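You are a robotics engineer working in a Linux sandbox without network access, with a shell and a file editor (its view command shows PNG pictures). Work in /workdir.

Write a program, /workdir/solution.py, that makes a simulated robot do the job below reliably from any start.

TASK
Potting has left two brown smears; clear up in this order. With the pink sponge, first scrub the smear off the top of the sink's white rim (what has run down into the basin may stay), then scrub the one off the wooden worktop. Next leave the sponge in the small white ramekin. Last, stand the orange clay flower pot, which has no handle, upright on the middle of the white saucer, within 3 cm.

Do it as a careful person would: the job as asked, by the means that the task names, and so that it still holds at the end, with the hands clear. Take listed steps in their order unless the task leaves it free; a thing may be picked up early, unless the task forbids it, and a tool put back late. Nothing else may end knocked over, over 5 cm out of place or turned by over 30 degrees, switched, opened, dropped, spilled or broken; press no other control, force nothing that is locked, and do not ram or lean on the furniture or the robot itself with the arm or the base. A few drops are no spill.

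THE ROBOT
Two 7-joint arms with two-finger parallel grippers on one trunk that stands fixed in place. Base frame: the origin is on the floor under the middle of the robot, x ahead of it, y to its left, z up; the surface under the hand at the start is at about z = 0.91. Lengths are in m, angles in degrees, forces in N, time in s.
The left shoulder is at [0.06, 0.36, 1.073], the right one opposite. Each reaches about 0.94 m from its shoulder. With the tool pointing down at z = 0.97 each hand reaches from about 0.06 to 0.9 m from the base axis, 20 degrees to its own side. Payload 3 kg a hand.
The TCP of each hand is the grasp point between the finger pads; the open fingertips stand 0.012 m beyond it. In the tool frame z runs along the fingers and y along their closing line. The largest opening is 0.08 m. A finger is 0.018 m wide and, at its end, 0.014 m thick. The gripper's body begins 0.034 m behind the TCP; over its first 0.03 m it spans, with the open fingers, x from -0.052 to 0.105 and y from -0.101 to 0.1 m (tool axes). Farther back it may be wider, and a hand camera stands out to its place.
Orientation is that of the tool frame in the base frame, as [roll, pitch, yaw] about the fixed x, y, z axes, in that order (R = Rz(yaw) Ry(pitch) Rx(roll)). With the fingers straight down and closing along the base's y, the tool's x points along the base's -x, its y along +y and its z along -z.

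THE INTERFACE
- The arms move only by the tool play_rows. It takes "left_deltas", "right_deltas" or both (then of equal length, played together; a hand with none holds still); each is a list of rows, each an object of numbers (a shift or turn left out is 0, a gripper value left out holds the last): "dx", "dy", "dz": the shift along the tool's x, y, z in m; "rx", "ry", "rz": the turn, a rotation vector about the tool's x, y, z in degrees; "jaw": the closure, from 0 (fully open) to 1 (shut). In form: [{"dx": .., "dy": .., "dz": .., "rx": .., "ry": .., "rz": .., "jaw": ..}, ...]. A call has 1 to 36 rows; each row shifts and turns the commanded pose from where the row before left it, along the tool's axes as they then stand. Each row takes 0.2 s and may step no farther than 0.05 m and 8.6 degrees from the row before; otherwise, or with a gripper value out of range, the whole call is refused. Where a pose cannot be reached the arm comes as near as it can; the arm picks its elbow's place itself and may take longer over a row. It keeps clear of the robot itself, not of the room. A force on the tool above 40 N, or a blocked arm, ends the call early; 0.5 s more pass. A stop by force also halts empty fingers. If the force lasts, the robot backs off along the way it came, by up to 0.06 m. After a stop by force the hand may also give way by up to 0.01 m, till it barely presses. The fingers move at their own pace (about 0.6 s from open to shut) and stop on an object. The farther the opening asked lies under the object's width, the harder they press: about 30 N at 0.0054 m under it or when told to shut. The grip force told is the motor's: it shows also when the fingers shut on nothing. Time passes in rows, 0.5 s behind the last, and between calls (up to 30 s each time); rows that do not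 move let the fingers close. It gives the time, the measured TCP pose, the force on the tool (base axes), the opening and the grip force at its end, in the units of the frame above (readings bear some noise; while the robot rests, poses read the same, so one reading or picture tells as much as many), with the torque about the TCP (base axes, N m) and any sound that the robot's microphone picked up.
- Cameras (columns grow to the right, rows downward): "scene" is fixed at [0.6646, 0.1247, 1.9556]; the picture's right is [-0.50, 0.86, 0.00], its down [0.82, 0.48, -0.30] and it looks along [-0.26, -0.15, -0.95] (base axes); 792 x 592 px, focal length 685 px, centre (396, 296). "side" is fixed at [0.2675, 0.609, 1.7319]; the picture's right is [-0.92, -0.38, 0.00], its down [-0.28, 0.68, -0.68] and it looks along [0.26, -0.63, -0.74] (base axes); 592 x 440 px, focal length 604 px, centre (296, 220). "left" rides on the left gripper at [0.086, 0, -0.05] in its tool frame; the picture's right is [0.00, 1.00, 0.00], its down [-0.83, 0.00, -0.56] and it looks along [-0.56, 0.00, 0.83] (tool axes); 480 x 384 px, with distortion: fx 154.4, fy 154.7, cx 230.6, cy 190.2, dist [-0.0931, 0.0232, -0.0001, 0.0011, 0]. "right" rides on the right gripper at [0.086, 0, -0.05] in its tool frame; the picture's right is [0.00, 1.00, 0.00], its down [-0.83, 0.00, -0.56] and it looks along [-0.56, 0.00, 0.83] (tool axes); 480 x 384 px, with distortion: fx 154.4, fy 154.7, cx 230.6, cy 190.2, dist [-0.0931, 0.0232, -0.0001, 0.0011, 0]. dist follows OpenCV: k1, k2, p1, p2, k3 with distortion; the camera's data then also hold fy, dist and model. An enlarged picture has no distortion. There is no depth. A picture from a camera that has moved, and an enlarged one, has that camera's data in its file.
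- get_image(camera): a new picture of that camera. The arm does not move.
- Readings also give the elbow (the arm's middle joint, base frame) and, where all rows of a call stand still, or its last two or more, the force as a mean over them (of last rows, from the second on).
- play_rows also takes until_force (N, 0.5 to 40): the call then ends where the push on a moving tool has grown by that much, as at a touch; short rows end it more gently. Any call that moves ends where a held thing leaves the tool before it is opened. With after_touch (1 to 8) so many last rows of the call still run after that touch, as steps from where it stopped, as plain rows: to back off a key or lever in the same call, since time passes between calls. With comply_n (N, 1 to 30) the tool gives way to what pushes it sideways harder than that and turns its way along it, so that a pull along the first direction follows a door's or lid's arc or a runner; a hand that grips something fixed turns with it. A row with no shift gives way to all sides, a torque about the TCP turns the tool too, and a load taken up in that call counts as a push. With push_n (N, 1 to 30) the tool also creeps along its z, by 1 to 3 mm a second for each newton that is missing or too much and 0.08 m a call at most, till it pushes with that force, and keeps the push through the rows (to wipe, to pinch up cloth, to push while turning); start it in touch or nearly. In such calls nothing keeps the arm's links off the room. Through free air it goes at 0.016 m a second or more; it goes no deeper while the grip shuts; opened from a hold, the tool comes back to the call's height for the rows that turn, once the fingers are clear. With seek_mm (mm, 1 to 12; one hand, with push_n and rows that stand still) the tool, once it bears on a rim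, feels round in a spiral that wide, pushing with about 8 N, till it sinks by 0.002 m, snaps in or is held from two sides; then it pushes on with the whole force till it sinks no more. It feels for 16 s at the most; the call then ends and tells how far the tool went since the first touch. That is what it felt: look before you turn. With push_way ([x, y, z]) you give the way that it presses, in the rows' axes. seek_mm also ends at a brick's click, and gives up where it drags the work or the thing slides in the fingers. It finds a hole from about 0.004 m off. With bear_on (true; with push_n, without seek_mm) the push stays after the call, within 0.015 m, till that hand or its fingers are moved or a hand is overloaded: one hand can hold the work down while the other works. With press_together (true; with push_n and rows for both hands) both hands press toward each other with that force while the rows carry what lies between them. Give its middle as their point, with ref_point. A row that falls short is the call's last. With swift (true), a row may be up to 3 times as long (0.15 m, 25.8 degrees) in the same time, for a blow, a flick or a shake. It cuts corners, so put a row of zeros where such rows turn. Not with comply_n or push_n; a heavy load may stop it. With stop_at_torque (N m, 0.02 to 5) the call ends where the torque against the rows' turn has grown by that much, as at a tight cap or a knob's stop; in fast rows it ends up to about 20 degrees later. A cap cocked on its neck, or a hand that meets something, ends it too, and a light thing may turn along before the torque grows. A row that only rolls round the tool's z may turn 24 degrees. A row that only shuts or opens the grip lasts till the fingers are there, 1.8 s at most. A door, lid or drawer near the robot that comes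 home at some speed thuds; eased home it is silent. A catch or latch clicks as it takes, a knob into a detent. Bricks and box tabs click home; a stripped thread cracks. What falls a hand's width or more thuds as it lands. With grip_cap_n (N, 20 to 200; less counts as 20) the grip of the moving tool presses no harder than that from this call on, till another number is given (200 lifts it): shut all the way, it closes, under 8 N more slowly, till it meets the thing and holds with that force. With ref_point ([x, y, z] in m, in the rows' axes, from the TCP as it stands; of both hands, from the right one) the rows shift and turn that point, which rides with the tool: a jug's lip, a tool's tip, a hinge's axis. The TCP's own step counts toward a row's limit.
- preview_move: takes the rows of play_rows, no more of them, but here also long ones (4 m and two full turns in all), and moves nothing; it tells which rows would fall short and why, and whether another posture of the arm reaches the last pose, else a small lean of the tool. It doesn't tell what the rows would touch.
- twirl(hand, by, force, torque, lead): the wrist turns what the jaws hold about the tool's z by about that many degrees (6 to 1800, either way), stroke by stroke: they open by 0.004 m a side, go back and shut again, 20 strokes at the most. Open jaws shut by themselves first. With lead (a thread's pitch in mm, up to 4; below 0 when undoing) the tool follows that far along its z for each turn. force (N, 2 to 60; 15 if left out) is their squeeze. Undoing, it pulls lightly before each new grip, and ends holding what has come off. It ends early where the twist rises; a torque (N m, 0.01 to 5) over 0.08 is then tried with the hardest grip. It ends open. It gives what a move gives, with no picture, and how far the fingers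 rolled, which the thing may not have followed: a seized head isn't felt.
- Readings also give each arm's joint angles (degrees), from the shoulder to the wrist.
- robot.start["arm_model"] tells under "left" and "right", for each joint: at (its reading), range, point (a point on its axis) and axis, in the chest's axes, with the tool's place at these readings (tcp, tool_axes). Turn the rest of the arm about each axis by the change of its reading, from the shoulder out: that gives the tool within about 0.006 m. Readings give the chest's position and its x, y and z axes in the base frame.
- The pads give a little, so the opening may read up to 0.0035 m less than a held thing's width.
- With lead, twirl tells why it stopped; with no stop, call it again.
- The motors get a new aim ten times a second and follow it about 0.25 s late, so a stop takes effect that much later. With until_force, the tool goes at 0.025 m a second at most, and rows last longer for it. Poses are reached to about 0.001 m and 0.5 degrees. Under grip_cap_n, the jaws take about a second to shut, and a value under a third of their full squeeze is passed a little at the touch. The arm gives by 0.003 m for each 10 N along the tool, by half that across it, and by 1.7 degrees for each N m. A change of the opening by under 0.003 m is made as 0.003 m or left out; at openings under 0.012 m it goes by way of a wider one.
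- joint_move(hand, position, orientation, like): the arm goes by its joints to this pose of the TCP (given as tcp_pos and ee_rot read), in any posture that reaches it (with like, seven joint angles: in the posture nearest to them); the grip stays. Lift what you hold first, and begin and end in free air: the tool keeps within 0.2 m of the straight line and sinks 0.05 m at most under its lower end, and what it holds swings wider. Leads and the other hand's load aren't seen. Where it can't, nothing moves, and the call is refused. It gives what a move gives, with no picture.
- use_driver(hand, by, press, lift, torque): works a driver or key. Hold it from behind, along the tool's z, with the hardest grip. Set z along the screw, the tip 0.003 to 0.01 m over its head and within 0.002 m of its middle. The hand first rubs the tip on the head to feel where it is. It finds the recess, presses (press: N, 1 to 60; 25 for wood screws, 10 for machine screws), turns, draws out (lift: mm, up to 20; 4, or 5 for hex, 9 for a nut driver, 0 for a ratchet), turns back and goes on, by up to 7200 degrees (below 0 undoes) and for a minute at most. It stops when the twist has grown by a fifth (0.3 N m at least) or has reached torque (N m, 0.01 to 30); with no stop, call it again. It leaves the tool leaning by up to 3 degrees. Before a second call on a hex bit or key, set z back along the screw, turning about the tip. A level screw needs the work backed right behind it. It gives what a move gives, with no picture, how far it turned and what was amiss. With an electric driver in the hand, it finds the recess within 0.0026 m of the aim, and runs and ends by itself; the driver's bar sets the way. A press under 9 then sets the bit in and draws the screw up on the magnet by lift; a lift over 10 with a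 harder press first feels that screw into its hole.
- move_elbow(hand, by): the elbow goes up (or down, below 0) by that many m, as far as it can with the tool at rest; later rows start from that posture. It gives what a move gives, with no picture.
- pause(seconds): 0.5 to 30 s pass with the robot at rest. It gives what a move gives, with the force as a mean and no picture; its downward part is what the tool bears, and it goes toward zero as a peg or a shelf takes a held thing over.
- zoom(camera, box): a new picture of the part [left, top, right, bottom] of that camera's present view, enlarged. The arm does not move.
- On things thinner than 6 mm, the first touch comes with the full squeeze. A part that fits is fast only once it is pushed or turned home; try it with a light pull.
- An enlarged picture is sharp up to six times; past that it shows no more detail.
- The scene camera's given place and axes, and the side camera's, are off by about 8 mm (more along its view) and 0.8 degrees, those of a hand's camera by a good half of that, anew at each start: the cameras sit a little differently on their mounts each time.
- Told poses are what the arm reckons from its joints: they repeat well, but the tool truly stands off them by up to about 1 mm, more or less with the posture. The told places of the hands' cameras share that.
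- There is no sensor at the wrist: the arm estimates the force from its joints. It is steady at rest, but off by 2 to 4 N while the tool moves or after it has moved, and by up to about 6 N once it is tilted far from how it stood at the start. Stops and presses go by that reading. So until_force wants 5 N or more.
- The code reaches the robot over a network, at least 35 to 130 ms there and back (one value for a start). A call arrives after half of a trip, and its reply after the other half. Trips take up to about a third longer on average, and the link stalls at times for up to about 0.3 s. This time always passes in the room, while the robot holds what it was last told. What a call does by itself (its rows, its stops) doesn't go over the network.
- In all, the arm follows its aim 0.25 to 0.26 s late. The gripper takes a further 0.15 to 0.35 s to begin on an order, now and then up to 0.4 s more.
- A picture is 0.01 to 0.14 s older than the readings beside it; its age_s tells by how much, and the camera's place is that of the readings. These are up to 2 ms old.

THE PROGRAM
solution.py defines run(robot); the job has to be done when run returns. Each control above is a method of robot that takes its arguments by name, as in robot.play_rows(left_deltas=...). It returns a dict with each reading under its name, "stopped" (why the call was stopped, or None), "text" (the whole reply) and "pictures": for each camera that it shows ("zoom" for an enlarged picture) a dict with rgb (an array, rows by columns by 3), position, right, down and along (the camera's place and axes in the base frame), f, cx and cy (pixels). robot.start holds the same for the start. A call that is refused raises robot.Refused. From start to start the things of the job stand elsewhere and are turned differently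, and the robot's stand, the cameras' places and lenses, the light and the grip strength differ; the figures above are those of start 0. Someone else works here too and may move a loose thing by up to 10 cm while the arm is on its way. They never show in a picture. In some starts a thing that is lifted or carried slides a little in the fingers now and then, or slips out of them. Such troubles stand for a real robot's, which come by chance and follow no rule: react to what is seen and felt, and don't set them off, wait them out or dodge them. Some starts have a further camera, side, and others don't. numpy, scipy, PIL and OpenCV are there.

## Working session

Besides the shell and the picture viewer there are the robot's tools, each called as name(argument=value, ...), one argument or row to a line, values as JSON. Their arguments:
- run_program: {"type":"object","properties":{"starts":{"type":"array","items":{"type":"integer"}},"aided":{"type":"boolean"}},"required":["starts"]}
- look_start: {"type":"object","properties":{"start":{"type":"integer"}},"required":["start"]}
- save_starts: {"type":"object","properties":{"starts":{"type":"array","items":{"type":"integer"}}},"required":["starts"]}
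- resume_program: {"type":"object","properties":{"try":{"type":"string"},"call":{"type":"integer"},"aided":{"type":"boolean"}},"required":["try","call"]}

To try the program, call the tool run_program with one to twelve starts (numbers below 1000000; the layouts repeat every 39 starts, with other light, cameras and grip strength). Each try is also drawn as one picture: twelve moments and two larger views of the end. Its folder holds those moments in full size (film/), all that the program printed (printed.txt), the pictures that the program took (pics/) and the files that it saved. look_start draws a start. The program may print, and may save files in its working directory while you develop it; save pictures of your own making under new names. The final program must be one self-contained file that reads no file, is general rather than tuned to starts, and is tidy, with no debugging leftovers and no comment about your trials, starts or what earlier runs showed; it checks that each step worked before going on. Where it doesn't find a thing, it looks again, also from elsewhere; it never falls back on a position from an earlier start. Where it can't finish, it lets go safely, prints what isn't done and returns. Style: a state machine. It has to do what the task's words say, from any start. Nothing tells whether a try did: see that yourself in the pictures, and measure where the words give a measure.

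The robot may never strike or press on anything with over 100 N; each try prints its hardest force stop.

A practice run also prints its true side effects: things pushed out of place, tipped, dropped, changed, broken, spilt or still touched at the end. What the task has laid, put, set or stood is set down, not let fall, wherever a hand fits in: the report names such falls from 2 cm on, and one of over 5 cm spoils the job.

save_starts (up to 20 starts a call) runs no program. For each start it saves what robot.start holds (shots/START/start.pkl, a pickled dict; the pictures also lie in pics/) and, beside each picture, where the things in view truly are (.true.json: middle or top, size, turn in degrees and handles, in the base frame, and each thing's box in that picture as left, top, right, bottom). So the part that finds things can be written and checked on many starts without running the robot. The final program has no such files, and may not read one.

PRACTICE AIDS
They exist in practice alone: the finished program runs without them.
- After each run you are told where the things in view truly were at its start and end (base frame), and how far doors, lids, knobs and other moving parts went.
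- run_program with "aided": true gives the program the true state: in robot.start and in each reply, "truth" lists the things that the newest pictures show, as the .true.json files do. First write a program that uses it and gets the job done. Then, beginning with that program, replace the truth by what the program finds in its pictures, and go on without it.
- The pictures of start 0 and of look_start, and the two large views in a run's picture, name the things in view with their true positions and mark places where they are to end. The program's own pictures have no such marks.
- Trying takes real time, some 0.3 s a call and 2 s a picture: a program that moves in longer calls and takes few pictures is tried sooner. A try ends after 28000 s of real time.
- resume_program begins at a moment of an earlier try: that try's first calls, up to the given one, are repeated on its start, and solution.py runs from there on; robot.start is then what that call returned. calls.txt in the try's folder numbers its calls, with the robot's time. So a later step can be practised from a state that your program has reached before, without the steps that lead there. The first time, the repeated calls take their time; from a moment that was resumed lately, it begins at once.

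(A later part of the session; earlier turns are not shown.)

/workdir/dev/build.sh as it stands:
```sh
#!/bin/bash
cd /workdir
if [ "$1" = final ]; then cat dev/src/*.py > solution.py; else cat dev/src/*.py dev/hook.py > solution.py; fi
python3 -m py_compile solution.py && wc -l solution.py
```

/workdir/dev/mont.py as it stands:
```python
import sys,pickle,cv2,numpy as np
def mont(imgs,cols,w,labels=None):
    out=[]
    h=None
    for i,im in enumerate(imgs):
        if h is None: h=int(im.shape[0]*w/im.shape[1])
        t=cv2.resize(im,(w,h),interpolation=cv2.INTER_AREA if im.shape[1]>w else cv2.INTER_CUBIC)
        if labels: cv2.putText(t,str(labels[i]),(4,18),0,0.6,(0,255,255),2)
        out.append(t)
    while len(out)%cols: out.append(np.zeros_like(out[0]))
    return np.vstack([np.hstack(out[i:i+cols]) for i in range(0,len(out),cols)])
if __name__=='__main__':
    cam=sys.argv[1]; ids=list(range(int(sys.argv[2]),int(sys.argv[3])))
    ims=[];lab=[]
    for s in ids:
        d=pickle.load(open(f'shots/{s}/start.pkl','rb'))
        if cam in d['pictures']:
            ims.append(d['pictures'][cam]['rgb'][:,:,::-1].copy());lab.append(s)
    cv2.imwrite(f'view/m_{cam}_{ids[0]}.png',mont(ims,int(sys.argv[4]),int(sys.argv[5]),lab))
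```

```bash
cd /workdir && cat dev/src/g_job.py
```

```text
# ---------------------------------------------------------------- the job

class State(Enum):
    CLEAR_THE_WAY = auto()
    SURVEY = auto()
    TAKE_SPONGE = auto()
    LAY_SPONGE_DOWN = auto()
    TOPPLE_SPONGE = auto()
    SCRUB_RIM = auto()
    SCRUB_WORKTOP = auto()
    LEAVE_SPONGE = auto()
    PRESS_SPONGE_IN = auto()
    TAKE_POT = auto()
    STAND_POT = auto()
    CHECK_POT = auto()
    RECOVER = auto()
    FINISH = auto()


class Step(Enum):
    RIM = "scrub the smear off the sink's rim"
    WORKTOP = "scrub the smear off the worktop"
    SPONGE = "leave the sponge in the ramekin"
    POT = "stand the flower pot on the saucer"


# What the hand holds: points on it in the tool frame, and the pixels that it covers in the picture.
Load = namedtuple("Load", "colour points pixels")

LEFT_REST = pose((0.32, 0.45), 1.30, 0)
RIGHT_REST = pose((0.40, -0.20), 1.22, 0)
SURVEY_POSES = np.array([pose((0.40, -0.22), 1.21, 0), pose((0.62, -0.08), 1.21, 0), pose((0.64, -0.04), 1.19, -90),
                         pose((0.48, -0.10), 1.19, -90), pose((0.38, 0.0), 1.19, -90), pose((0.38, 0.0), 1.19, 0)])

SPONGE_GRIP_HEIGHT = 0.026  # of the TCP over what the flat sponge lies on
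SPONGE_HANG = 0.029  # from the TCP down to the held sponge's underside
SPONGE_SQUEEZED = 0.024
SCRUB_HEIGHT = 0.022
POT_LEAN = 22
POT_WALL = 0.0425  # radius of the middle of the wall
POT_GRIP_DEPTH = 0.011
POT_OPENING = 0.036
MOST_VISITS = 8


class Job:
    """The state machine. Each state is a method of its name that returns the next state."""

    def __init__(self, robot):
        self.robot = robot
        self.arm = Arm(robot, "right")
        self.visits = Counter()
        self.done, self.doubted = set(), set()
        self.room = self.mount = self.wood = None
        self.sponge = self.rim_smear = self.worktop_smear = self.to_scrub = None
        self.load = None
        self.grip_fit_for_work = False

    def run(self):
        state = State.CLEAR_THE_WAY
        while state is not State.FINISH:
            self.visits[state] += 1
            if self.visits[state] > MOST_VISITS * (3 if state is State.RECOVER else 1):
                print(f"giving up at {state.name}")
                break
            print(state.name)
            try:
                state = getattr(self, state.name.lower())()
            except (Setback, self.robot.Refused) as trouble:
                print(f"  setback: {trouble}")
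                state = State.RECOVER
        self.finish()

    def next_state(self):
        """The state that the job's first open step calls for."""
        step = next((step for step in Step if step not in self.done | self.doubted), None)
        if self.to_scrub is None:
            return State.SURVEY
        if step is None:
            return State.FINISH
        if step is Step.POT:
            return State.STAND_POT if self.load else State.TAKE_POT
        if not self.load:
            return State.TAKE_SPONGE
        if not self.grip_fit_for_work:
            return State.LAY_SPONGE_DOWN
        return {Step.RIM: State.SCRUB_RIM, Step.WORKTOP: State.SCRUB_WORKTOP, Step.SPONGE: State.LEAVE_SPONGE}[step]

    # ------------------------------------------------------------ looking

    def picture(self):
        return View(self.robot.get_image(camera="right")["pictures"]["right"], self.arm.opening)

    def look(self):
        """A new view, in which the load is checked and things that have been moved are followed."""
        view = self.picture().interpret(self.mount, self.wood)
        if self.load:
            self.check_load(view)
        for kind, centre in self.room.things.items():
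            depth = view.position[2] - WORKTOP - kind.height
            if kind not in self.carried() and distance(centre, view.position) < 2.2 * depth:
                found = self.room.sight(kind, [view], centre)
                if found is not None and distance(found, centre) > 0.01:
                    print(f"  the {kind.name} has moved")
                    self.room.things[kind] = found
        return view

    def check_load(self, view):
        """Note if the load has slid in the fingers; raise a setback if it has left them."""
        pixels = largest_patch(view.colours[self.load.colour])
        overlap = np.sum(pixels & self.load.pixels) / np.sum(pixels | self.load.pixels)
        self.dbg = overlap
        if self.load.colour == "pink":
            gone = overlap < 0.3 or self.arm.read("grip_force") < 0.7
        else:
            gone = overlap < 0.3 or self.arm.opening < 0.001
            self.room.things[POT] = self.arm.to_base(self.load.points).mean(axis=0)[:2]
        if gone:
            self.load = None
            raise Setback("the load has slipped out")
        if overlap < 0.8:
            self.grip_fit_for_work = False

    def view_from_above(self, target, height, unlike=()):
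        """Bring the camera over a point, at a yaw unlike the given ones, and look."""
        yaws = yaws_like(self.room.yaw, 30)
        options = np.array([pose(target[:2] + heading(yaw) * (CAMERA[0] - short), height, yaw)
                            for yaw in yaws for short in (0.02, 0.06, 0.10, 0.14)])
        needed = np.maximum(self.room.lowest(options, self.body(), self.room.heights(self.carried()), 0.015), height)
        cameras = options[:, :2] - CAMERA[0] * heading(options[:, 3])
        cost = (3 * (needed - height) + 20 * overreach(options) + distance(cameras, target)
                + 0.0004 * np.abs(options[:, 3] - self.arm.pose[3]) + 0.0004 * np.abs(options[:, 3] + 60))
        for yaw in unlike:
            cost += 0.3 * (np.abs(options[:, 3] - yaw) < 50)
        self.travel(options[np.argmin(cost)])
        return self.look()

    def locate(self, kind, view=None):
        """Where a round thing is now: from the given view if that shows it, else from ever higher ones."""
        yaws = []
        for height in (None, WORKTOP + kind.height + 0.07, 1.13, 1.2):
            if height:
                view = self.view_from_above(self.room.things[kind], height, yaws)
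                yaws.append(self.arm.pose[3])
            found = view and self.room.sight(kind, [view], self.room.things[kind] if len(yaws) < 3 else None)
            if found is not None:
                self.room.things[kind] = found
                return found
        raise NotFound(kind.name)

    def locate_sponge(self):
        """Where the sponge lies now; unless it is plainly flat on the worktop, two views have to agree."""
        views, yaws = [], []
        in_basin = self.room.place(self.room.measure(self.sponge.centre)[0], 0.1)
        for target, height in ((None, 1.04), (None, 1.08), (in_basin, 1.12), (None, 1.2), (in_basin, 1.2)):
            views.append(self.view_from_above(self.sponge.centre if target is None else target, height, yaws[-1:]))
            yaws.append(self.arm.pose[3])
            alone = fit_sponge(views[-1:], self.room.floors_near)
            if alone is None:
                views.pop()
                continue
            self.sponge = fit_sponge(views[-2:], self.room.floors_near) or alone
            if len(views) > 1 or lies_flat(self.sponge):
                return self.sponge
        raise NotFound("sponge")

    # ------------------------------------------------------------ moving

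    def carried(self):
        return (POT,) if self.load and self.load.colour == "clay" else ()

    def body(self):
        hand = hand_points(self.arm.opening)
        return np.concatenate([hand, self.load.points]) if self.load else hand

    def move(self, waypoints, step):
        """Move through the waypoints; a stop or a miss is a setback."""
        stopped = self.arm.move(waypoints, step)
        if self.load and self.load.colour == "pink":
            self.sponge = self.sponge._replace(centre=self.arm.pose[:3])
        if stopped:
            raise Setback(stopped)
        if np.linalg.norm((self.arm.pose - waypoints[-1])[:3]) > 0.012:
            raise Setback("the hand did not get to its place")

    def travel(self, goal):
        """Go to the goal, or to just as far above it as keeps everything clear."""
        if self.load:
            self.move(self.room.route(self.arm.pose, goal, self.body(), 0.015, True, self.carried()), 0.025)
        else:
            path = self.room.route(self.arm.pose, goal, self.body(), 0.024, False)
            self.move([*path[:-1:2], path[-1]], 0.045)

    def lower_to(self, goal):
        """Line up over the goal, then go straight down."""
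        self.move([pose(goal, self.arm.pose[2], *goal[3:]), raised(goal, min(0.01, self.arm.pose[2] - goal[2]))], 0.012)
        self.move([goal], 0.004)

    def rise(self, by):
        self.move([raised(self.arm.pose, by)], 0.01)

    def set_down(self, surface):
        """Lower the load till it rests on the surface, and let go of it."""
        gap = self.arm.to_base(self.load.points)[:, 2].min() - surface
        if self.carried():
            resting = raised(self.arm.pose, -gap)
            self.arm.move([raised(resting, min(gap, 0.02))], 0.008)
            for _ in range(3):
                self.arm.move([raised(resting, -0.008)], 0.0015, until_force=5)
                if self.arm.pose[2] < resting[2] + 0.005:
                    break
            self.room.things[POT] = self.arm.to_base(self.load.points).mean(axis=0)[:2]
            opening = POT_OPENING
        else:
            self.arm.move([raised(self.arm.pose, -gap - 0.002)], 0.006)
            opening = min(self.load_width + 0.016, FULL_OPENING)
        self.load = None
        self.arm.set_opening(opening, rows=4)
        self.rise(0.04)

    # ------------------------------------------------------------ states: getting ready

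    def clear_the_way(self):
        left = Arm(self.robot, "left")
        left.move([pose(left.pose[:2] - (0.05, 0), LEFT_REST[2], *left.pose[3:]), LEFT_REST], 0.045)
        self.arm.move([pose(self.arm.pose, max(self.arm.pose[2], 1.25), *self.arm.pose[3:])], 0.045)
        return State.SURVEY

    def survey(self):
        """Look over the worktop from all round; each further try looks from other places."""
        tries = self.visits[State.SURVEY] - 1
        views = []
        for stop in SURVEY_POSES + [*(0.04 * min(tries, 1) * heading(135 * tries)), 0.01 * tries, 0, 0]:
            self.move([stop], 0.045)
            views.append(self.picture())
        self.wood = wood_tint(views)
        self.mount = calibrate([view.interpret(np.zeros(6), self.wood) for view in views])
        room = Room([view.interpret(self.mount, self.wood) for view in views])
        for kind in (SAUCER, POT, RAMEKIN):
            found = room.sight(kind, views)
            if found is None:
                raise NotFound(kind.name)
            room.things[kind] = found
        self.sponge = fit_sponge(views[-2:], room.floors_near) or fit_sponge(views, room.floors_near)
        if self.sponge is None:
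            raise NotFound("sponge")
        self.rim_smear, _ = room.rim_smear(views, room.front, room.back - Room.LEDGE, 0.15)
        self.worktop_smear = room.worktop_smear(views)
        if len(self.rim_smear) < 10 or len(self.worktop_smear) < 30:
            raise NotFound("smear")
        flat = room.grid.distance(self.sponge.centre) < 0.055
        flat[room.grid.index(self.worktop_smear)] = True
        room.carve(views, ndimage.binary_dilation(flat, iterations=4))
        self.room = room
        self.to_scrub = {Step.RIM: self.rim_smear, Step.WORKTOP: self.worktop_smear}
        return self.next_state()

    # ------------------------------------------------------------ states: the sponge

    def plan_sponge_grip(self, sponge):
        """The best grip: its pose, the width to grip, the opening to come with, and whether it is fit for work."""
        floor = sponge.centre[2] - sponge.size[2] / 2
        z = floor + max(SPONGE_GRIP_HEIGHT, sponge.size[2] - 0.008)
        plans = []
        for turn, width, length in ((0, sponge.size[1], sponge.size[0]), (90, sponge.size[0], sponge.size[1])):
            opening = min(width + (0.012 if lies_flat(sponge) else 0.022), FULL_OPENING)
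            options = list(itertools.product(yaws_like(sponge.yaw + turn, 180), (0, -0.15, 0.15, -0.3, 0.3), (0, 15, 30, -15)))
            grips = np.array([pose(sponge.centre[:2] + heading(yaw) * shift * length, z, yaw, lean) for yaw, shift, lean in options])
            clearances = self.room.clearance(grips, hand_points(opening), floor) - overreach(grips)
            for (yaw, shift, lean), grip, clearance in zip(options, grips, clearances):
                for_work = lies_flat(sponge) and not (turn or shift or lean) and clearance > 0.002
                worth = for_work + min(clearance, 0.012) - 0.01 * abs(shift) - 0.0001 * abs(lean) - 0.00003 * abs(yaw + 60)
                plans.append((worth, clearance, grip, width, opening, for_work))
        _, clearance, *plan = max(plans, key=lambda plan: plan[0])
        if clearance < -0.01:
            raise Setback("no room for the fingers round the sponge")
        return plan

    def take_sponge(self):
        sponge = self.locate_sponge()
        if sponge.size[2] > SPONGE[2] and distance(sponge.centre, self.room.free_spot(sponge.centre, self.keep_off())) < 0.02:
            return State.TOPPLE_SPONGE
        grip, width, opening, for_work = self.plan_sponge_grip(sponge)
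        self.arm.set_opening(opening)
        self.travel(raised(grip, 0.03))
        for stage in (raised(grip, 0.03), grip):
            self.lower_to(stage)
            seen = outline(self.look(), "pink")
            gaps = seen and outline_gaps([seen], sponge_points(*sponge[:3]))
            self.dbg = gaps
            if seen is None or len(gaps) and np.median(np.abs(gaps)) > 3 + 2 * sponge.misfit:
                self.rise(0.02)
                raise Setback("the sponge is no longer where it was")
        self.arm.set_opening(SPONGE_SQUEEZED if for_work else 0.75 * width, rows=2)
        lying = sponge_points(*sponge[:3])
        points = self.arm.to_tool(np.concatenate([lying, lying - (0, 0, SPONGE_HANG - SPONGE_GRIP_HEIGHT)]))
        self.rise(0.014)
        pixels = largest_patch(self.look().colours["pink"])
        if self.arm.read("grip_force") < 0.7 or pixels.sum() < 1000:
            raise Setback("the fingers did not get the sponge")
        self.load, self.load_width, self.grip_fit_for_work = Load("pink", points, pixels), width, for_work
        return self.next_state()

    def keep_off(self):
        """The points that the sponge must not be laid on."""
        return np.empty((0, 2)) if Step.WORKTOP in self.done else self.worktop_smear

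    def lay_sponge_down(self):
        """Lay the sponge where there is room to take it anew, squarely and by its width."""
        spot = self.room.free_spot(self.arm.pose, self.keep_off())
        across = 0 if self.load_width < SPONGE[0] else 90
        options = np.array([pose(spot, WORKTOP + SPONGE_GRIP_HEIGHT, yaw) for yaw in yaws_like(self.arm.pose[3], 15)])
        regrips = np.array([options + [0, 0, 0, across + flip, 0] for flip in (0, 180)])
        clearance = np.minimum(self.room.clearance(options, hand_points(FULL_OPENING), WORKTOP),
                               self.room.clearance(regrips, hand_points(0.06), WORKTOP).max(axis=0))
        goal = options[np.argmax(np.minimum(clearance, 0.012) - 0.00005 * np.abs(options[:, 3] - self.arm.pose[3]))]
        goal[4] = self.arm.pose[4]
        self.travel(goal)
        self.look()
        self.set_down(WORKTOP)
        return State.TAKE_SPONGE

    def topple_sponge(self):
        """Push the sponge over by its top where it stands on a narrow face."""
        sponge = self.sponge
        pushes = np.array([[pose(sponge.centre[:2] + heading(yaw) * way, WORKTOP + sponge.size[2], yaw) for way in (-0.03, 0.03)]
                           for yaw in yaws_like(sponge.yaw + 90, 180)])
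        pushes = np.concatenate([pushes, pushes[:, ::-1]])
        start, end = pushes[np.argmax(self.room.clearance(pushes, hand_points(0.01), WORKTOP).min(axis=1))]
        self.arm.set_opening(0.012)
        self.travel(raised(start, 0.03))
        self.lower_to(start)
        self.move([end], 0.006)
        self.rise(0.03)
        return State.TAKE_SPONGE

    def scrub(self, state, strokes, surface):
        """Press the sponge on at the first pose and scrub through the others; further tries press harder."""
        strokes = np.array(strokes)
        strokes[:, 2] = surface + SCRUB_HEIGHT - 0.001 * min(self.visits[state] - 1, 3)
        self.travel(raised(strokes[0], 0.02))
        before = dict(self.room.things)
        self.look()
        if not self.grip_fit_for_work or any(self.room.things[kind] is not before[kind] for kind in before):
            return False
        self.lower_to(strokes[0])
        self.move(strokes[1:], 0.0125)
        self.rise(0.02)
        return True

    def judge_scrubbing(self, state, step, rest, seen):
        """Go on if the smear is seen to be gone, else note what is left of it."""
        if not len(rest) and seen > 0.9:
            self.done.add(step)
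        elif self.visits[state] >= MOST_VISITS - 2:
            self.doubted.add(step)
        elif len(rest):
            self.to_scrub[step] = rest
        return self.next_state()

    def scrub_rim(self):
        room, along = self.room, self.to_scrub[Step.RIM]
        middle, half = (along.min() + along.max()) / 2, max(np.ptp(along) / 2 + 0.008, 0.025)
        ways = middle + np.linspace(-half, half, 5)
        lanes = np.array([[pose(room.place(way, RIM_WIDTH / 2 + inward), RIM + SCRUB_HEIGHT, yaw) for way in ways]
                          for yaw in yaws_like(room.yaw - 90, 180) for inward in (0, 0.005, 0.01)])
        clearance = room.clearance(lanes, self.body(), RIM).min(axis=1)
        lane = lanes[np.argmax(np.minimum(clearance, 0.006))]
        if not self.scrub(State.SCRUB_RIM, [lane[2], *[lane[0], lane[-1]] * 5, lane[1]], RIM):
            return self.next_state()
        start, end = self.rim_smear.min() - 0.035, self.rim_smear.max() + 0.035
        self.travel(pose(room.place((start + end) / 2, -0.05), RIM + 0.055, room.yaw - 90))
        return self.judge_scrubbing(State.SCRUB_RIM, Step.RIM, *room.rim_smear([self.look()], start, end, 0.06))

    def scrub_worktop(self):
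        room, points = self.room, self.to_scrub[Step.WORKTOP]
        plans = []
        for yaw in yaws_like(room.yaw, 15):
            axes = heading([yaw, yaw + 90])
            low, high = (points @ axes.T).min(axis=0), (points @ axes.T).max(axis=0)
            middle, half = (low + high) / 2, np.maximum((high - low) / 2 + (-0.012, 0.004), (0, 0.02))
            lanes = np.linspace(-half[0], half[0], int(2 * half[0] / 0.03 + 0.8) + 1) if half[0] > 0.003 else [0]
            strokes = np.array([pose((middle + (lane, way * half[1])) @ axes, WORKTOP + SCRUB_HEIGHT, yaw)
                                for lane in lanes for way in (0, -1, 1, -1, 1, -1, 1, -1, 1, 0)])
            clearance = room.clearance(strokes, self.body(), WORKTOP).min()
            overhang = max(room.front + 0.025 - room.measure(strokes)[0].min(), 0)
            plans.append((min(clearance, 0.012) - overhang - 0.00003 * abs(yaw - self.arm.pose[3]), strokes))
        if not self.scrub(State.SCRUB_WORKTOP, max(plans, key=lambda plan: plan[0])[1], WORKTOP):
            return self.next_state()
        view = self.view_from_above(self.worktop_smear.mean(axis=0), WORKTOP + 0.07)
        rest, seen = room.worktop_rest([view], self.worktop_smear)
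        if len(rest) or seen < 0.99:
            other = self.view_from_above(self.worktop_smear.mean(axis=0), WORKTOP + 0.09, [self.arm.pose[3]])
            rest, seen = room.worktop_rest([view, other], self.worktop_smear)
        return self.judge_scrubbing(State.SCRUB_WORKTOP, Step.WORKTOP, rest, seen)

    def over_ramekin(self, z):
        """The pose over the ramekin's middle that leaves the hand the most room."""
        options = np.array([pose(self.room.things[RAMEKIN], WORKTOP + 0.039, yaw, lean)
                            for yaw in yaws_like(self.room.yaw, 15) for lean in (0, 8, 16)])
        clearance = self.room.clearance(options, hand_points(0.06), WORKTOP, without=[RAMEKIN])
        best = options[np.argmax(np.minimum(clearance, 0.012) - 2 * overreach(options) - 0.001 * options[:, 4]
                                 - 0.00003 * np.abs(options[:, 3] + 75))]
        return pose(best, z, *best[3:])

    def leave_sponge(self):
        """Lower the sponge into the ramekin's mouth and open there: inside, the fingers have no room to open."""
        release = WORKTOP + RAMEKIN.height + FINGERTIP + 0.002
        self.travel(self.over_ramekin(release + 0.03))
        for z in (release + 0.03, release + 0.018, release):
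            expected = self.room.things[RAMEKIN]
            centre = self.locate(RAMEKIN, self.look())
            if not self.grip_fit_for_work or distance(centre, expected) > 0.008 or distance(centre, self.arm.pose) > 0.008:
                return self.next_state()
            self.lower_to(pose(centre, z, *self.arm.pose[3:]))
        centre = self.locate(RAMEKIN, self.look())
        if distance(centre, self.arm.pose) > 0.008:
            return self.next_state()
        self.load = None
        self.arm.set_opening(0.06, rows=5)
        self.move([raised(self.arm.pose, 0.026)], 0.005)
        return State.PRESS_SPONGE_IN

    def press_sponge_in(self):
        """Press the sponge down in the ramekin with the fingertips, and see that it lies inside."""
        lip = WORKTOP + RAMEKIN.height
        self.arm.set_opening(0.012)
        above = pose(self.locate(RAMEKIN, self.look()), lip + 0.04, *self.arm.pose[3:])
        if distance(above, self.arm.pose) < 0.008:
            for way, z in ((0, lip - 0.006), (0.011, lip - 0.005), (-0.011, lip - 0.005)):
                spot = above[:2] + way * heading(above[3])
                self.lower_to(pose(spot, z, *above[3:]))
                self.move([pose(spot, lip + (0.02 if way >= 0 else 0.04), *above[3:])], 0.008)
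        view = self.view_from_above(self.room.things[RAMEKIN], lip + 0.07)
        centre = self.locate(RAMEKIN, view)
        seen = outline(view, "pink")
        reach = seen and distance(view.on_plane(seen.slopes, lip), centre).max()
        self.dbg = reach
        if seen and reach < RAMEKIN.radius:
            self.done.add(Step.SPONGE)
        elif seen and distance(view.on_plane(seen.slopes, lip).mean(axis=0), centre) < 0.02 and self.visits[State.PRESS_SPONGE_IN] % 3:
            self.travel(self.over_ramekin(lip + 0.04))
            return State.PRESS_SPONGE_IN
        return self.next_state()

    # ------------------------------------------------------------ states: the pot

    def pot_grips(self, centre, side):
        """Poses that pinch the wall on one side of a pot standing at `centre`, and how much room each leaves."""
        z = self.room.base(POT, centre) + POT.height - POT_GRIP_DEPTH
        grips = np.array([pose(centre + side * POT_WALL * heading(yaw + 90), z, yaw, POT_LEAN) for yaw in yaws_like(0, 10)])
        clearance = self.room.clearance(grips, hand_points(POT_OPENING), WORKTOP, without=[POT])
        return grips, np.minimum(clearance, 0.018) - overreach(grips) - 0.00002 * np.abs(grips[:, 3] - 20)

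    def take_pot(self):
        self.arm.set_opening(POT_OPENING)
        centre = self.locate(POT)
        if distance(centre, self.room.things[SAUCER]) < 0.015:
            return State.CHECK_POT
        plans = []
        for side in (1, -1):
            grips, worth = self.pot_grips(centre, side)
            there, worth_there = self.pot_grips(self.room.things[SAUCER], side)
            worth -= 0.00003 * np.abs(grips[:, 3] - there[np.argmax(worth_there), 3])
            plans.append((worth.max() + worth_there.max() + 0.002 * side, side, grips[np.argmax(worth)]))
        _, self.pot_side, grip = max(plans, key=lambda plan: plan[0])
        self.travel(raised(grip, 0.05))
        foot = at_height(centre, self.room.base(POT, centre))
        for stage in (raised(grip, 0.032), grip):
            self.lower_to(stage)
            fit = fit_pot(self.look(), foot)
            self.dbg = fit and (fit[0] - foot, fit[1:])
            if fit is None or distance(fit[0], foot) > 0.01:
                self.rise(0.04)
                raise Setback("the pot is no longer where it was")
        self.arm.set_opening(0.0, rows=3)
        foot = self.arm.to_tool(foot)
        self.rise(0.014)
        view = self.picture().interpret(self.mount, self.wood)
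        if not 0.001 < self.arm.opening < 0.012:
            raise Setback("the fingers did not get the pot's wall")
        self.hold_pot(view, self.arm.to_base(foot))
        return State.STAND_POT

    def hold_pot(self, view, foot):
        """Take note of how the pot hangs in the fingers."""
        foot, tilt, misfit = fit_pot(view, foot) or (foot, (0, 0), 0)
        self.dbg = (self.arm.to_tool(foot), np.degrees(tilt), misfit)
        self.load = Load("clay", self.arm.to_tool(pot_points(foot, tilt)), largest_patch(view.colours["clay"]))
        self.grip_fit_for_work = True

    def pot_foot(self):
        return self.arm.to_base(self.load.points[:len(self.load.points) // 3]).mean(axis=0)

    def stand_pot(self):
        saucer = self.room.things[SAUCER]
        grips, worth = self.pot_grips(saucer, self.pot_side)
        goal = grips[np.argmax(worth - 0.00003 * np.abs(grips[:, 3] - self.arm.pose[3]))]
        self.travel(goal)
        for gap in (0.012, 0.008):
            view = self.look()
            if not self.grip_fit_for_work:
                self.hold_pot(view, self.pot_foot())
            centre = self.locate(SAUCER, view)
            if distance(centre, saucer) > 0.012 or distance(centre, self.pot_foot()) > 0.03:
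                return State.STAND_POT
            lowest = self.arm.to_base(self.load.points)[:, 2].min()
            self.lower_to(self.arm.pose + [*(centre - self.pot_foot()[:2]), WORKTOP + FLOOR_THICKNESS + gap - lowest, 0, 0])
        if distance(self.locate(SAUCER, self.look()), self.pot_foot()) > 0.012:
            return State.STAND_POT
        self.set_down(WORKTOP + FLOOR_THICKNESS)
        return State.CHECK_POT

    def check_pot(self):
        view = self.view_from_above(self.room.things[SAUCER], WORKTOP + 0.2)
        off = distance(self.locate(SAUCER, view), self.locate(POT, view))
        print(f"  the pot stands {1000 * off:.0f} mm off the saucer's middle")
        if off < 0.016:
            self.done.add(Step.POT)
        return self.next_state()

    # ------------------------------------------------------------ states: trouble and the end

    def recover(self):
        """Take stock after a setback: what is still in the hand, and what is still to do."""
        if self.load:
            self.look()
        elif self.room:
            self.arm.move([raised(self.arm.pose, 0.02)], 0.01)
        return self.next_state()

    def finish(self):
        """Put down whatever is held, take the hand clear, and tell what is not done."""
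        try:
            if self.load:
                self.travel(pose(self.room.free_spot(self.arm.pose, np.empty((0, 2))), WORKTOP, *self.arm.pose[3:]))
                self.set_down(WORKTOP)
            if self.room:
                self.travel(RIGHT_REST)
        except (Setback, self.robot.Refused) as trouble:
            print(f"  setback: {trouble}")
            if self.load:
                self.set_down(float(self.room.floors_near(self.arm.pose).max()))
            self.arm.move([pose(self.arm.pose, RIGHT_REST[2], *self.arm.pose[3:])], 0.02)
        for step in Step:
            print(("done: " if step in self.done else "NOT DONE: ") + step.value)


def lies_flat(sponge):
    """Whether the sponge lies on the worktop on its broad face."""
    return abs(sponge.centre[2] - WORKTOP - SPONGE[2] / 2) < 0.002 and sponge.misfit < 1.8


def run(robot):
    Job(robot).run()
```

```bash
cd /workdir && dev/build.sh && ls runs | tail -5; cat dev/v.py
```

```text
1348 solution.py
010_start24
010_start26
010_start36
010_start38
010_start5
import sys,cv2,glob
sys.path.insert(0,'dev')
from mont import mont
# usage: v.py cols width files...
fs=sys.argv[3:]
ims=[]
for f in fs:
    if f.endswith('.pkl'):
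        import pickle
        ims.append(pickle.load(open(f,'rb'))['pic']['rgb'][:,:,::-1].copy())
    else: ims.append(cv2.imread(f))
cv2.imwrite('view/v.png',mont(ims,int(sys.argv[1]),int(sys.argv[2]),[f.split('/')[-1][:-4] for f in fs]))
```

run_program(
  starts=[0,5,20,34],
  aided=true,
)

```text
start 0: the program ran to its end; ended at 279 s after 162 calls; force stops 0; side effects: ramekin was pushed out of place; ramekin is still touched; sponge is still touched; picture: runs/011_start0/film.png
truly, at the start (base frame, m): pink sponge middle [0.43, 0.03, 0.923]; ramekin middle [0.533, -0.02, 0.933], turned 178.0 degrees; flower pot middle [0.53, -0.12, 0.95], turned -90.0 degrees; saucer middle [0.765, -0.041, 0.92], turned 99.0 degrees; kettle lid middle [0.655, -0.287, 1.125], turned to -0.0 degrees (shut 0.0, open 82.0); kettle middle [0.645, -0.313, 1.024], turned -110.0 degrees; tap spout middle [0.762, 0.395, 1.175], turned to 0.0 degrees (shut -50.0, open 50.0); kettle switch middle [0.546, -0.302, 0.948], turned to 0.0 degrees (shut 0.0, open 14.0); kettle base middle [0.656, -0.283, 0.921], turned -110.0 degrees; red mug middle [0.406, -0.348, 0.956], turned -70.0 degrees; long spoon middle [0.41, -0.23, 0.913], turned -82.0 degrees; kettle plug middle [0.871, -0.4, 1.114], turned -90.0 degrees; kettle socket switch middle [0.879, -0.426, 1.149], turned to 9.0 degrees (shut -9.0, open 9.0); cold tap middle [0.83, 0.324, 0.97], turned to 0.0 degrees (shut 0.0, open 90.0); kettle cord middle [0.837, -0.381, 0.963]; salad spinner lid middle [0.438, -0.59, 1.051], turned to -0.0 degrees (shut 0.0, open 100.0)
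truly, at the end (base frame, m): pink sponge middle [0.401, -0.2, 1.207]; ramekin middle [0.402, -0.201, 1.201], turned -109.0 degrees; flower pot middle [0.531, -0.123, 0.95], turned -93.0 degrees; saucer middle [0.765, -0.041, 0.92], turned 99.0 degrees; kettle lid middle [0.655, -0.287, 1.125], turned to -0.0 degrees (shut 0.0, open 82.0); red mug middle [0.406, -0.348, 0.956], turned -70.0 degrees; long spoon middle [0.41, -0.23, 0.913], turned -82.0 degrees; kettle switch middle [0.546, -0.302, 0.948], turned to 0.0 degrees (shut 0.0, open 14.0); kettle middle [0.645, -0.313, 1.024], turned -110.0 degrees; kettle base middle [0.656, -0.283, 0.921], turned -110.0 degrees; salad spinner lid middle [0.438, -0.59, 1.051], turned to -0.0 degrees (shut 0.0, open 100.0)
truly, parts that move: kettle lid turns from 0 (shut) to 82 (open) degrees: -0 at the start, -0 to -0 on the way, -0 at the end; tap spout turns from -50 (shut) to 50 (open) degrees: 0 at the start, 0 to 0 on the way, 0 at the end; kettle switch turns from 0 (shut) to 14 (open) degrees: 0 at the start, 0 to 0 on the way, 0 at the end; kettle socket switch turns from -9 (shut) to 9 (open) degrees: 9 at the start, 9 to 9 on the way, 9 at the end; cold tap turns from 0 (shut) to 90 (open) degrees: 0 at the start, 0 to 0 on the way, 0 at the end; salad spinner lid turns from 0 (shut) to 100 (open) degrees: -0 at the start, -0 to -0 on the way, -0 at the end; salad spinner basket turns from 0 (shut) to 360 (open) degrees: -0 at the start, -0 to -0 on the way, -0 at the end; hot tap turns from 0 (shut) to 90 (open) degrees: 0 at the start, 0 to 0 on the way, 0 at the end
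done ['RIM', 'WORKTOP'] visits {'TAKE_SPONGE': 9, 'SCRUB_RIM': 3, 'RECOVER': 9, 'LAY_SPONGE_DOWN': 3} cpu 10

start 5: the program ran to its end; ended at 234 s after 155 calls; force stops 1, the hardest at 46 N; side effects: none; picture: runs/011_start5/film.png
truly, at the start (base frame, m): pink sponge middle [0.38, -0.02, 0.923]; ramekin middle [0.507, -0.011, 0.933], turned -51.0 degrees; flower pot middle [0.396, -0.203, 0.95], turned -82.0 degrees; saucer middle [0.672, -0.099, 0.92], turned 89.0 degrees; kettle lid middle [0.605, -0.337, 1.125], turned to -0.0 degrees (shut 0.0, open 82.0); kettle middle [0.595, -0.363, 1.024], turned -110.0 degrees; tap spout middle [0.712, 0.345, 1.175], turned to 0.0 degrees (shut -50.0, open 50.0); kettle switch middle [0.496, -0.352, 0.948], turned to 0.0 degrees (shut 0.0, open 14.0); sink plug middle [0.78, 0.12, 0.947], turned -90.0 degrees; kettle base middle [0.606, -0.333, 0.921], turned -110.0 degrees; cold tap middle [0.78, 0.274, 0.97], turned to 0.0 degrees (shut 0.0, open 90.0); kettle plug middle [0.821, -0.45, 1.114], turned -90.0 degrees; fox planter middle [0.893, 0.087, 1.068], turned -90.0 degrees; kettle socket switch middle [0.829, -0.476, 1.149], turned to 9.0 degrees (shut -9.0, open 9.0); red mug middle [0.356, -0.397, 0.956], turned -70.0 degrees; vinegar cruet middle [0.913, 0.22, 1.085], turned -90.0 degrees
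truly, at the end (base frame, m): pink sponge middle [0.562, -0.051, 0.948]; ramekin middle [0.561, -0.046, 0.933], turned -47.0 degrees; flower pot middle [0.396, -0.203, 0.95], turned -82.0 degrees; saucer middle [0.672, -0.099, 0.92], turned 89.0 degrees; kettle lid middle [0.605, -0.337, 1.125], turned to -0.0 degrees (shut 0.0, open 82.0); long spoon middle [0.36, -0.28, 0.913], turned -82.0 degrees; kettle switch middle [0.496, -0.352, 0.948], turned to 0.0 degrees (shut 0.0, open 14.0); red mug middle [0.356, -0.397, 0.956], turned -70.0 degrees; kettle middle [0.595, -0.363, 1.024], turned -110.0 degrees; kettle base middle [0.606, -0.333, 0.921], turned -110.0 degrees; tap spout middle [0.712, 0.345, 1.175], turned to 0.0 degrees (shut -50.0, open 50.0)
truly, parts that move: kettle lid turns from 0 (shut) to 82 (open) degrees: -0 at the start, -0 to -0 on the way, -0 at the end; tap spout turns from -50 (shut) to 50 (open) degrees: 0 at the start, 0 to 0 on the way, 0 at the end; kettle switch turns from 0 (shut) to 14 (open) degrees: 0 at the start, 0 to 0 on the way, 0 at the end; cold tap turns from 0 (shut) to 90 (open) degrees: 0 at the start, 0 to 0 on the way, 0 at the end; kettle socket switch turns from -9 (shut) to 9 (open) degrees: 9 at the start, 9 to 9 on the way, 9 at the end; salad spinner lid turns from 0 (shut) to 100 (open) degrees: -0 at the start, -0 to -0 on the way, -0 at the end
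done ['RIM', 'WORKTOP'] visits {'TAKE_SPONGE': 9, 'LEAVE_SPONGE': 2, 'RECOVER': 8} cpu 11

start 20: the program ran to its end; ended at 238 s after 116 calls; force stops 0; side effects: none; picture: runs/011_start20/film.png
truly, at the start (base frame, m): pink sponge middle [0.38, -0.07, 0.923]; ramekin middle [0.466, -0.065, 0.933], turned 174.0 degrees; flower pot middle [0.439, -0.202, 0.95], turned -9.0 degrees; saucer middle [0.71, -0.094, 0.92], turned 158.0 degrees; kettle lid middle [0.605, -0.387, 1.125], turned to -0.0 degrees (shut 0.0, open 82.0); kettle switch middle [0.496, -0.402, 0.948], turned to 0.0 degrees (shut 0.0, open 14.0); kettle middle [0.595, -0.413, 1.024], turned -110.0 degrees; long spoon middle [0.36, -0.33, 0.913], turned -82.0 degrees; red mug middle [0.356, -0.447, 0.956], turned -70.0 degrees; tap spout middle [0.712, 0.295, 1.175], turned to 0.0 degrees (shut -50.0, open 50.0); kettle base middle [0.606, -0.383, 0.921], turned -110.0 degrees; sink plug middle [0.78, 0.07, 0.947], turned -90.0 degrees; fox planter middle [0.893, 0.037, 1.068], turned -90.0 degrees; cold tap middle [0.78, 0.224, 0.97], turned to 0.0 degrees (shut 0.0, open 90.0); salad spinner lid middle [0.389, -0.69, 1.051], turned to -0.0 degrees (shut 0.0, open 100.0); kettle plug middle [0.821, -0.5, 1.114], turned -90.0 degrees
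truly, at the end (base frame, m): pink sponge middle [0.31, -0.075, 0.923]; ramekin middle [0.466, -0.065, 0.933], turned 174.0 degrees; flower pot middle [0.439, -0.202, 0.95], turned -9.0 degrees; saucer middle [0.71, -0.094, 0.92], turned 158.0 degrees; kettle lid middle [0.605, -0.387, 1.125], turned to -0.0 degrees (shut 0.0, open 82.0); long spoon middle [0.36, -0.33, 0.913], turned -82.0 degrees; kettle switch middle [0.496, -0.402, 0.948], turned to 0.0 degrees (shut 0.0, open 14.0); red mug middle [0.356, -0.447, 0.956], turned -70.0 degrees; kettle middle [0.595, -0.413, 1.024], turned -110.0 degrees; kettle base middle [0.606, -0.383, 0.921], turned -110.0 degrees; tap spout middle [0.712, 0.295, 1.175], turned to 0.0 degrees (shut -50.0, open 50.0)
truly, parts that move: kettle lid turns from 0 (shut) to 82 (open) degrees: -0 at the start, -0 to -0 on the way, -0 at the end; kettle switch turns from 0 (shut) to 14 (open) degrees: 0 at the start, 0 to 0 on the way, 0 at the end; tap spout turns from -50 (shut) to 50 (open) degrees: 0 at the start, 0 to 0 on the way, 0 at the end; cold tap turns from 0 (shut) to 90 (open) degrees: 0 at the start, 0 to 0 on the way, 0 at the end; salad spinner lid turns from 0 (shut) to 100 (open) degrees: -0 at the start, -0 to -0 on the way, -0 at the end
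done [] visits {'TAKE_SPONGE': 2, 'SCRUB_RIM': 9, 'RECOVER': 8} cpu 7

start 34: the program ran to its end; ended at 279 s after 138 calls; force stops 0; side effects: ramekin was pushed out of place; ramekin is still touched; sponge is still touched; picture: runs/011_start34/film.png
truly, at the start (base frame, m): pink sponge middle [0.48, -0.02, 0.923]; ramekin middle [0.654, 0.004, 0.933], turned -126.0 degrees; flower pot middle [0.56, -0.159, 0.95], turned -91.0 degrees; saucer middle [0.836, -0.046, 0.92], turned 152.0 degrees; kettle lid middle [0.705, -0.337, 1.125], turned to -0.0 degrees (shut 0.0, open 82.0); tap spout middle [0.812, 0.345, 1.175], turned to 0.0 degrees (shut -50.0, open 50.0); kettle switch middle [0.596, -0.352, 0.948], turned to 0.0 degrees (shut 0.0, open 14.0); kettle middle [0.695, -0.363, 1.024], turned -110.0 degrees; red mug middle [0.456, -0.398, 0.956], turned -70.0 degrees; long spoon middle [0.46, -0.28, 0.913], turned -82.0 degrees; kettle base middle [0.706, -0.333, 0.921], turned -110.0 degrees; cold tap middle [0.88, 0.274, 0.97], turned to 0.0 degrees (shut 0.0, open 90.0); salad spinner lid middle [0.488, -0.64, 1.051], turned to -0.0 degrees (shut 0.0, open 100.0); sink plug middle [0.88, 0.12, 0.947], turned -90.0 degrees; hand soap pump middle [0.841, 0.545, 1.083], slid to -0.0 (shut 0.0, open 0.016); hot tap middle [0.88, 0.416, 0.97], turned to 0.0 degrees (shut 0.0, open 90.0)
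truly, at the end (base frame, m): pink sponge middle [0.401, -0.199, 1.207]; ramekin middle [0.399, -0.199, 1.203], turned -53.0 degrees; flower pot middle [0.56, -0.159, 0.95], turned -91.0 degrees; saucer middle [0.836, -0.046, 0.92], turned 152.0 degrees; long spoon middle [0.46, -0.28, 0.913], turned -82.0 degrees; red mug middle [0.456, -0.398, 0.956], turned -70.0 degrees; kettle lid middle [0.705, -0.337, 1.125], turned to -0.0 degrees (shut 0.0, open 82.0); kettle switch middle [0.596, -0.352, 0.948], turned to 0.0 degrees (shut 0.0, open 14.0); kettle middle [0.695, -0.363, 1.024], turned -110.0 degrees
truly, parts that move: kettle lid turns from 0 (shut) to 82 (open) degrees: -0 at the start, -0 to -0 on the way, -0 at the end; tap spout turns from -50 (shut) to 50 (open) degrees: 0 at the start, 0 to 0 on the way, 0 at the end; kettle switch turns from 0 (shut) to 14 (open) degrees: 0 at the start, 0 to 0 on the way, 0 at the end; cold tap turns from 0 (shut) to 90 (open) degrees: 0 at the start, 0 to 0 on the way, 0 at the end; salad spinner lid turns from 0 (shut) to 100 (open) degrees: -0 at the start, -0 to -0 on the way, -0 at the end; hand soap pump slides from 0 (shut) to 16 (open) mm: -0 at the start, -0 to -0 on the way, -0 at the end; hot tap turns from 0 (shut) to 90 (open) degrees: 0 at the start, 0 to 0 on the way, 0 at the end
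done ['RIM', 'WORKTOP'] visits {'TAKE_SPONGE': 9, 'RECOVER': 7} cpu 10
```

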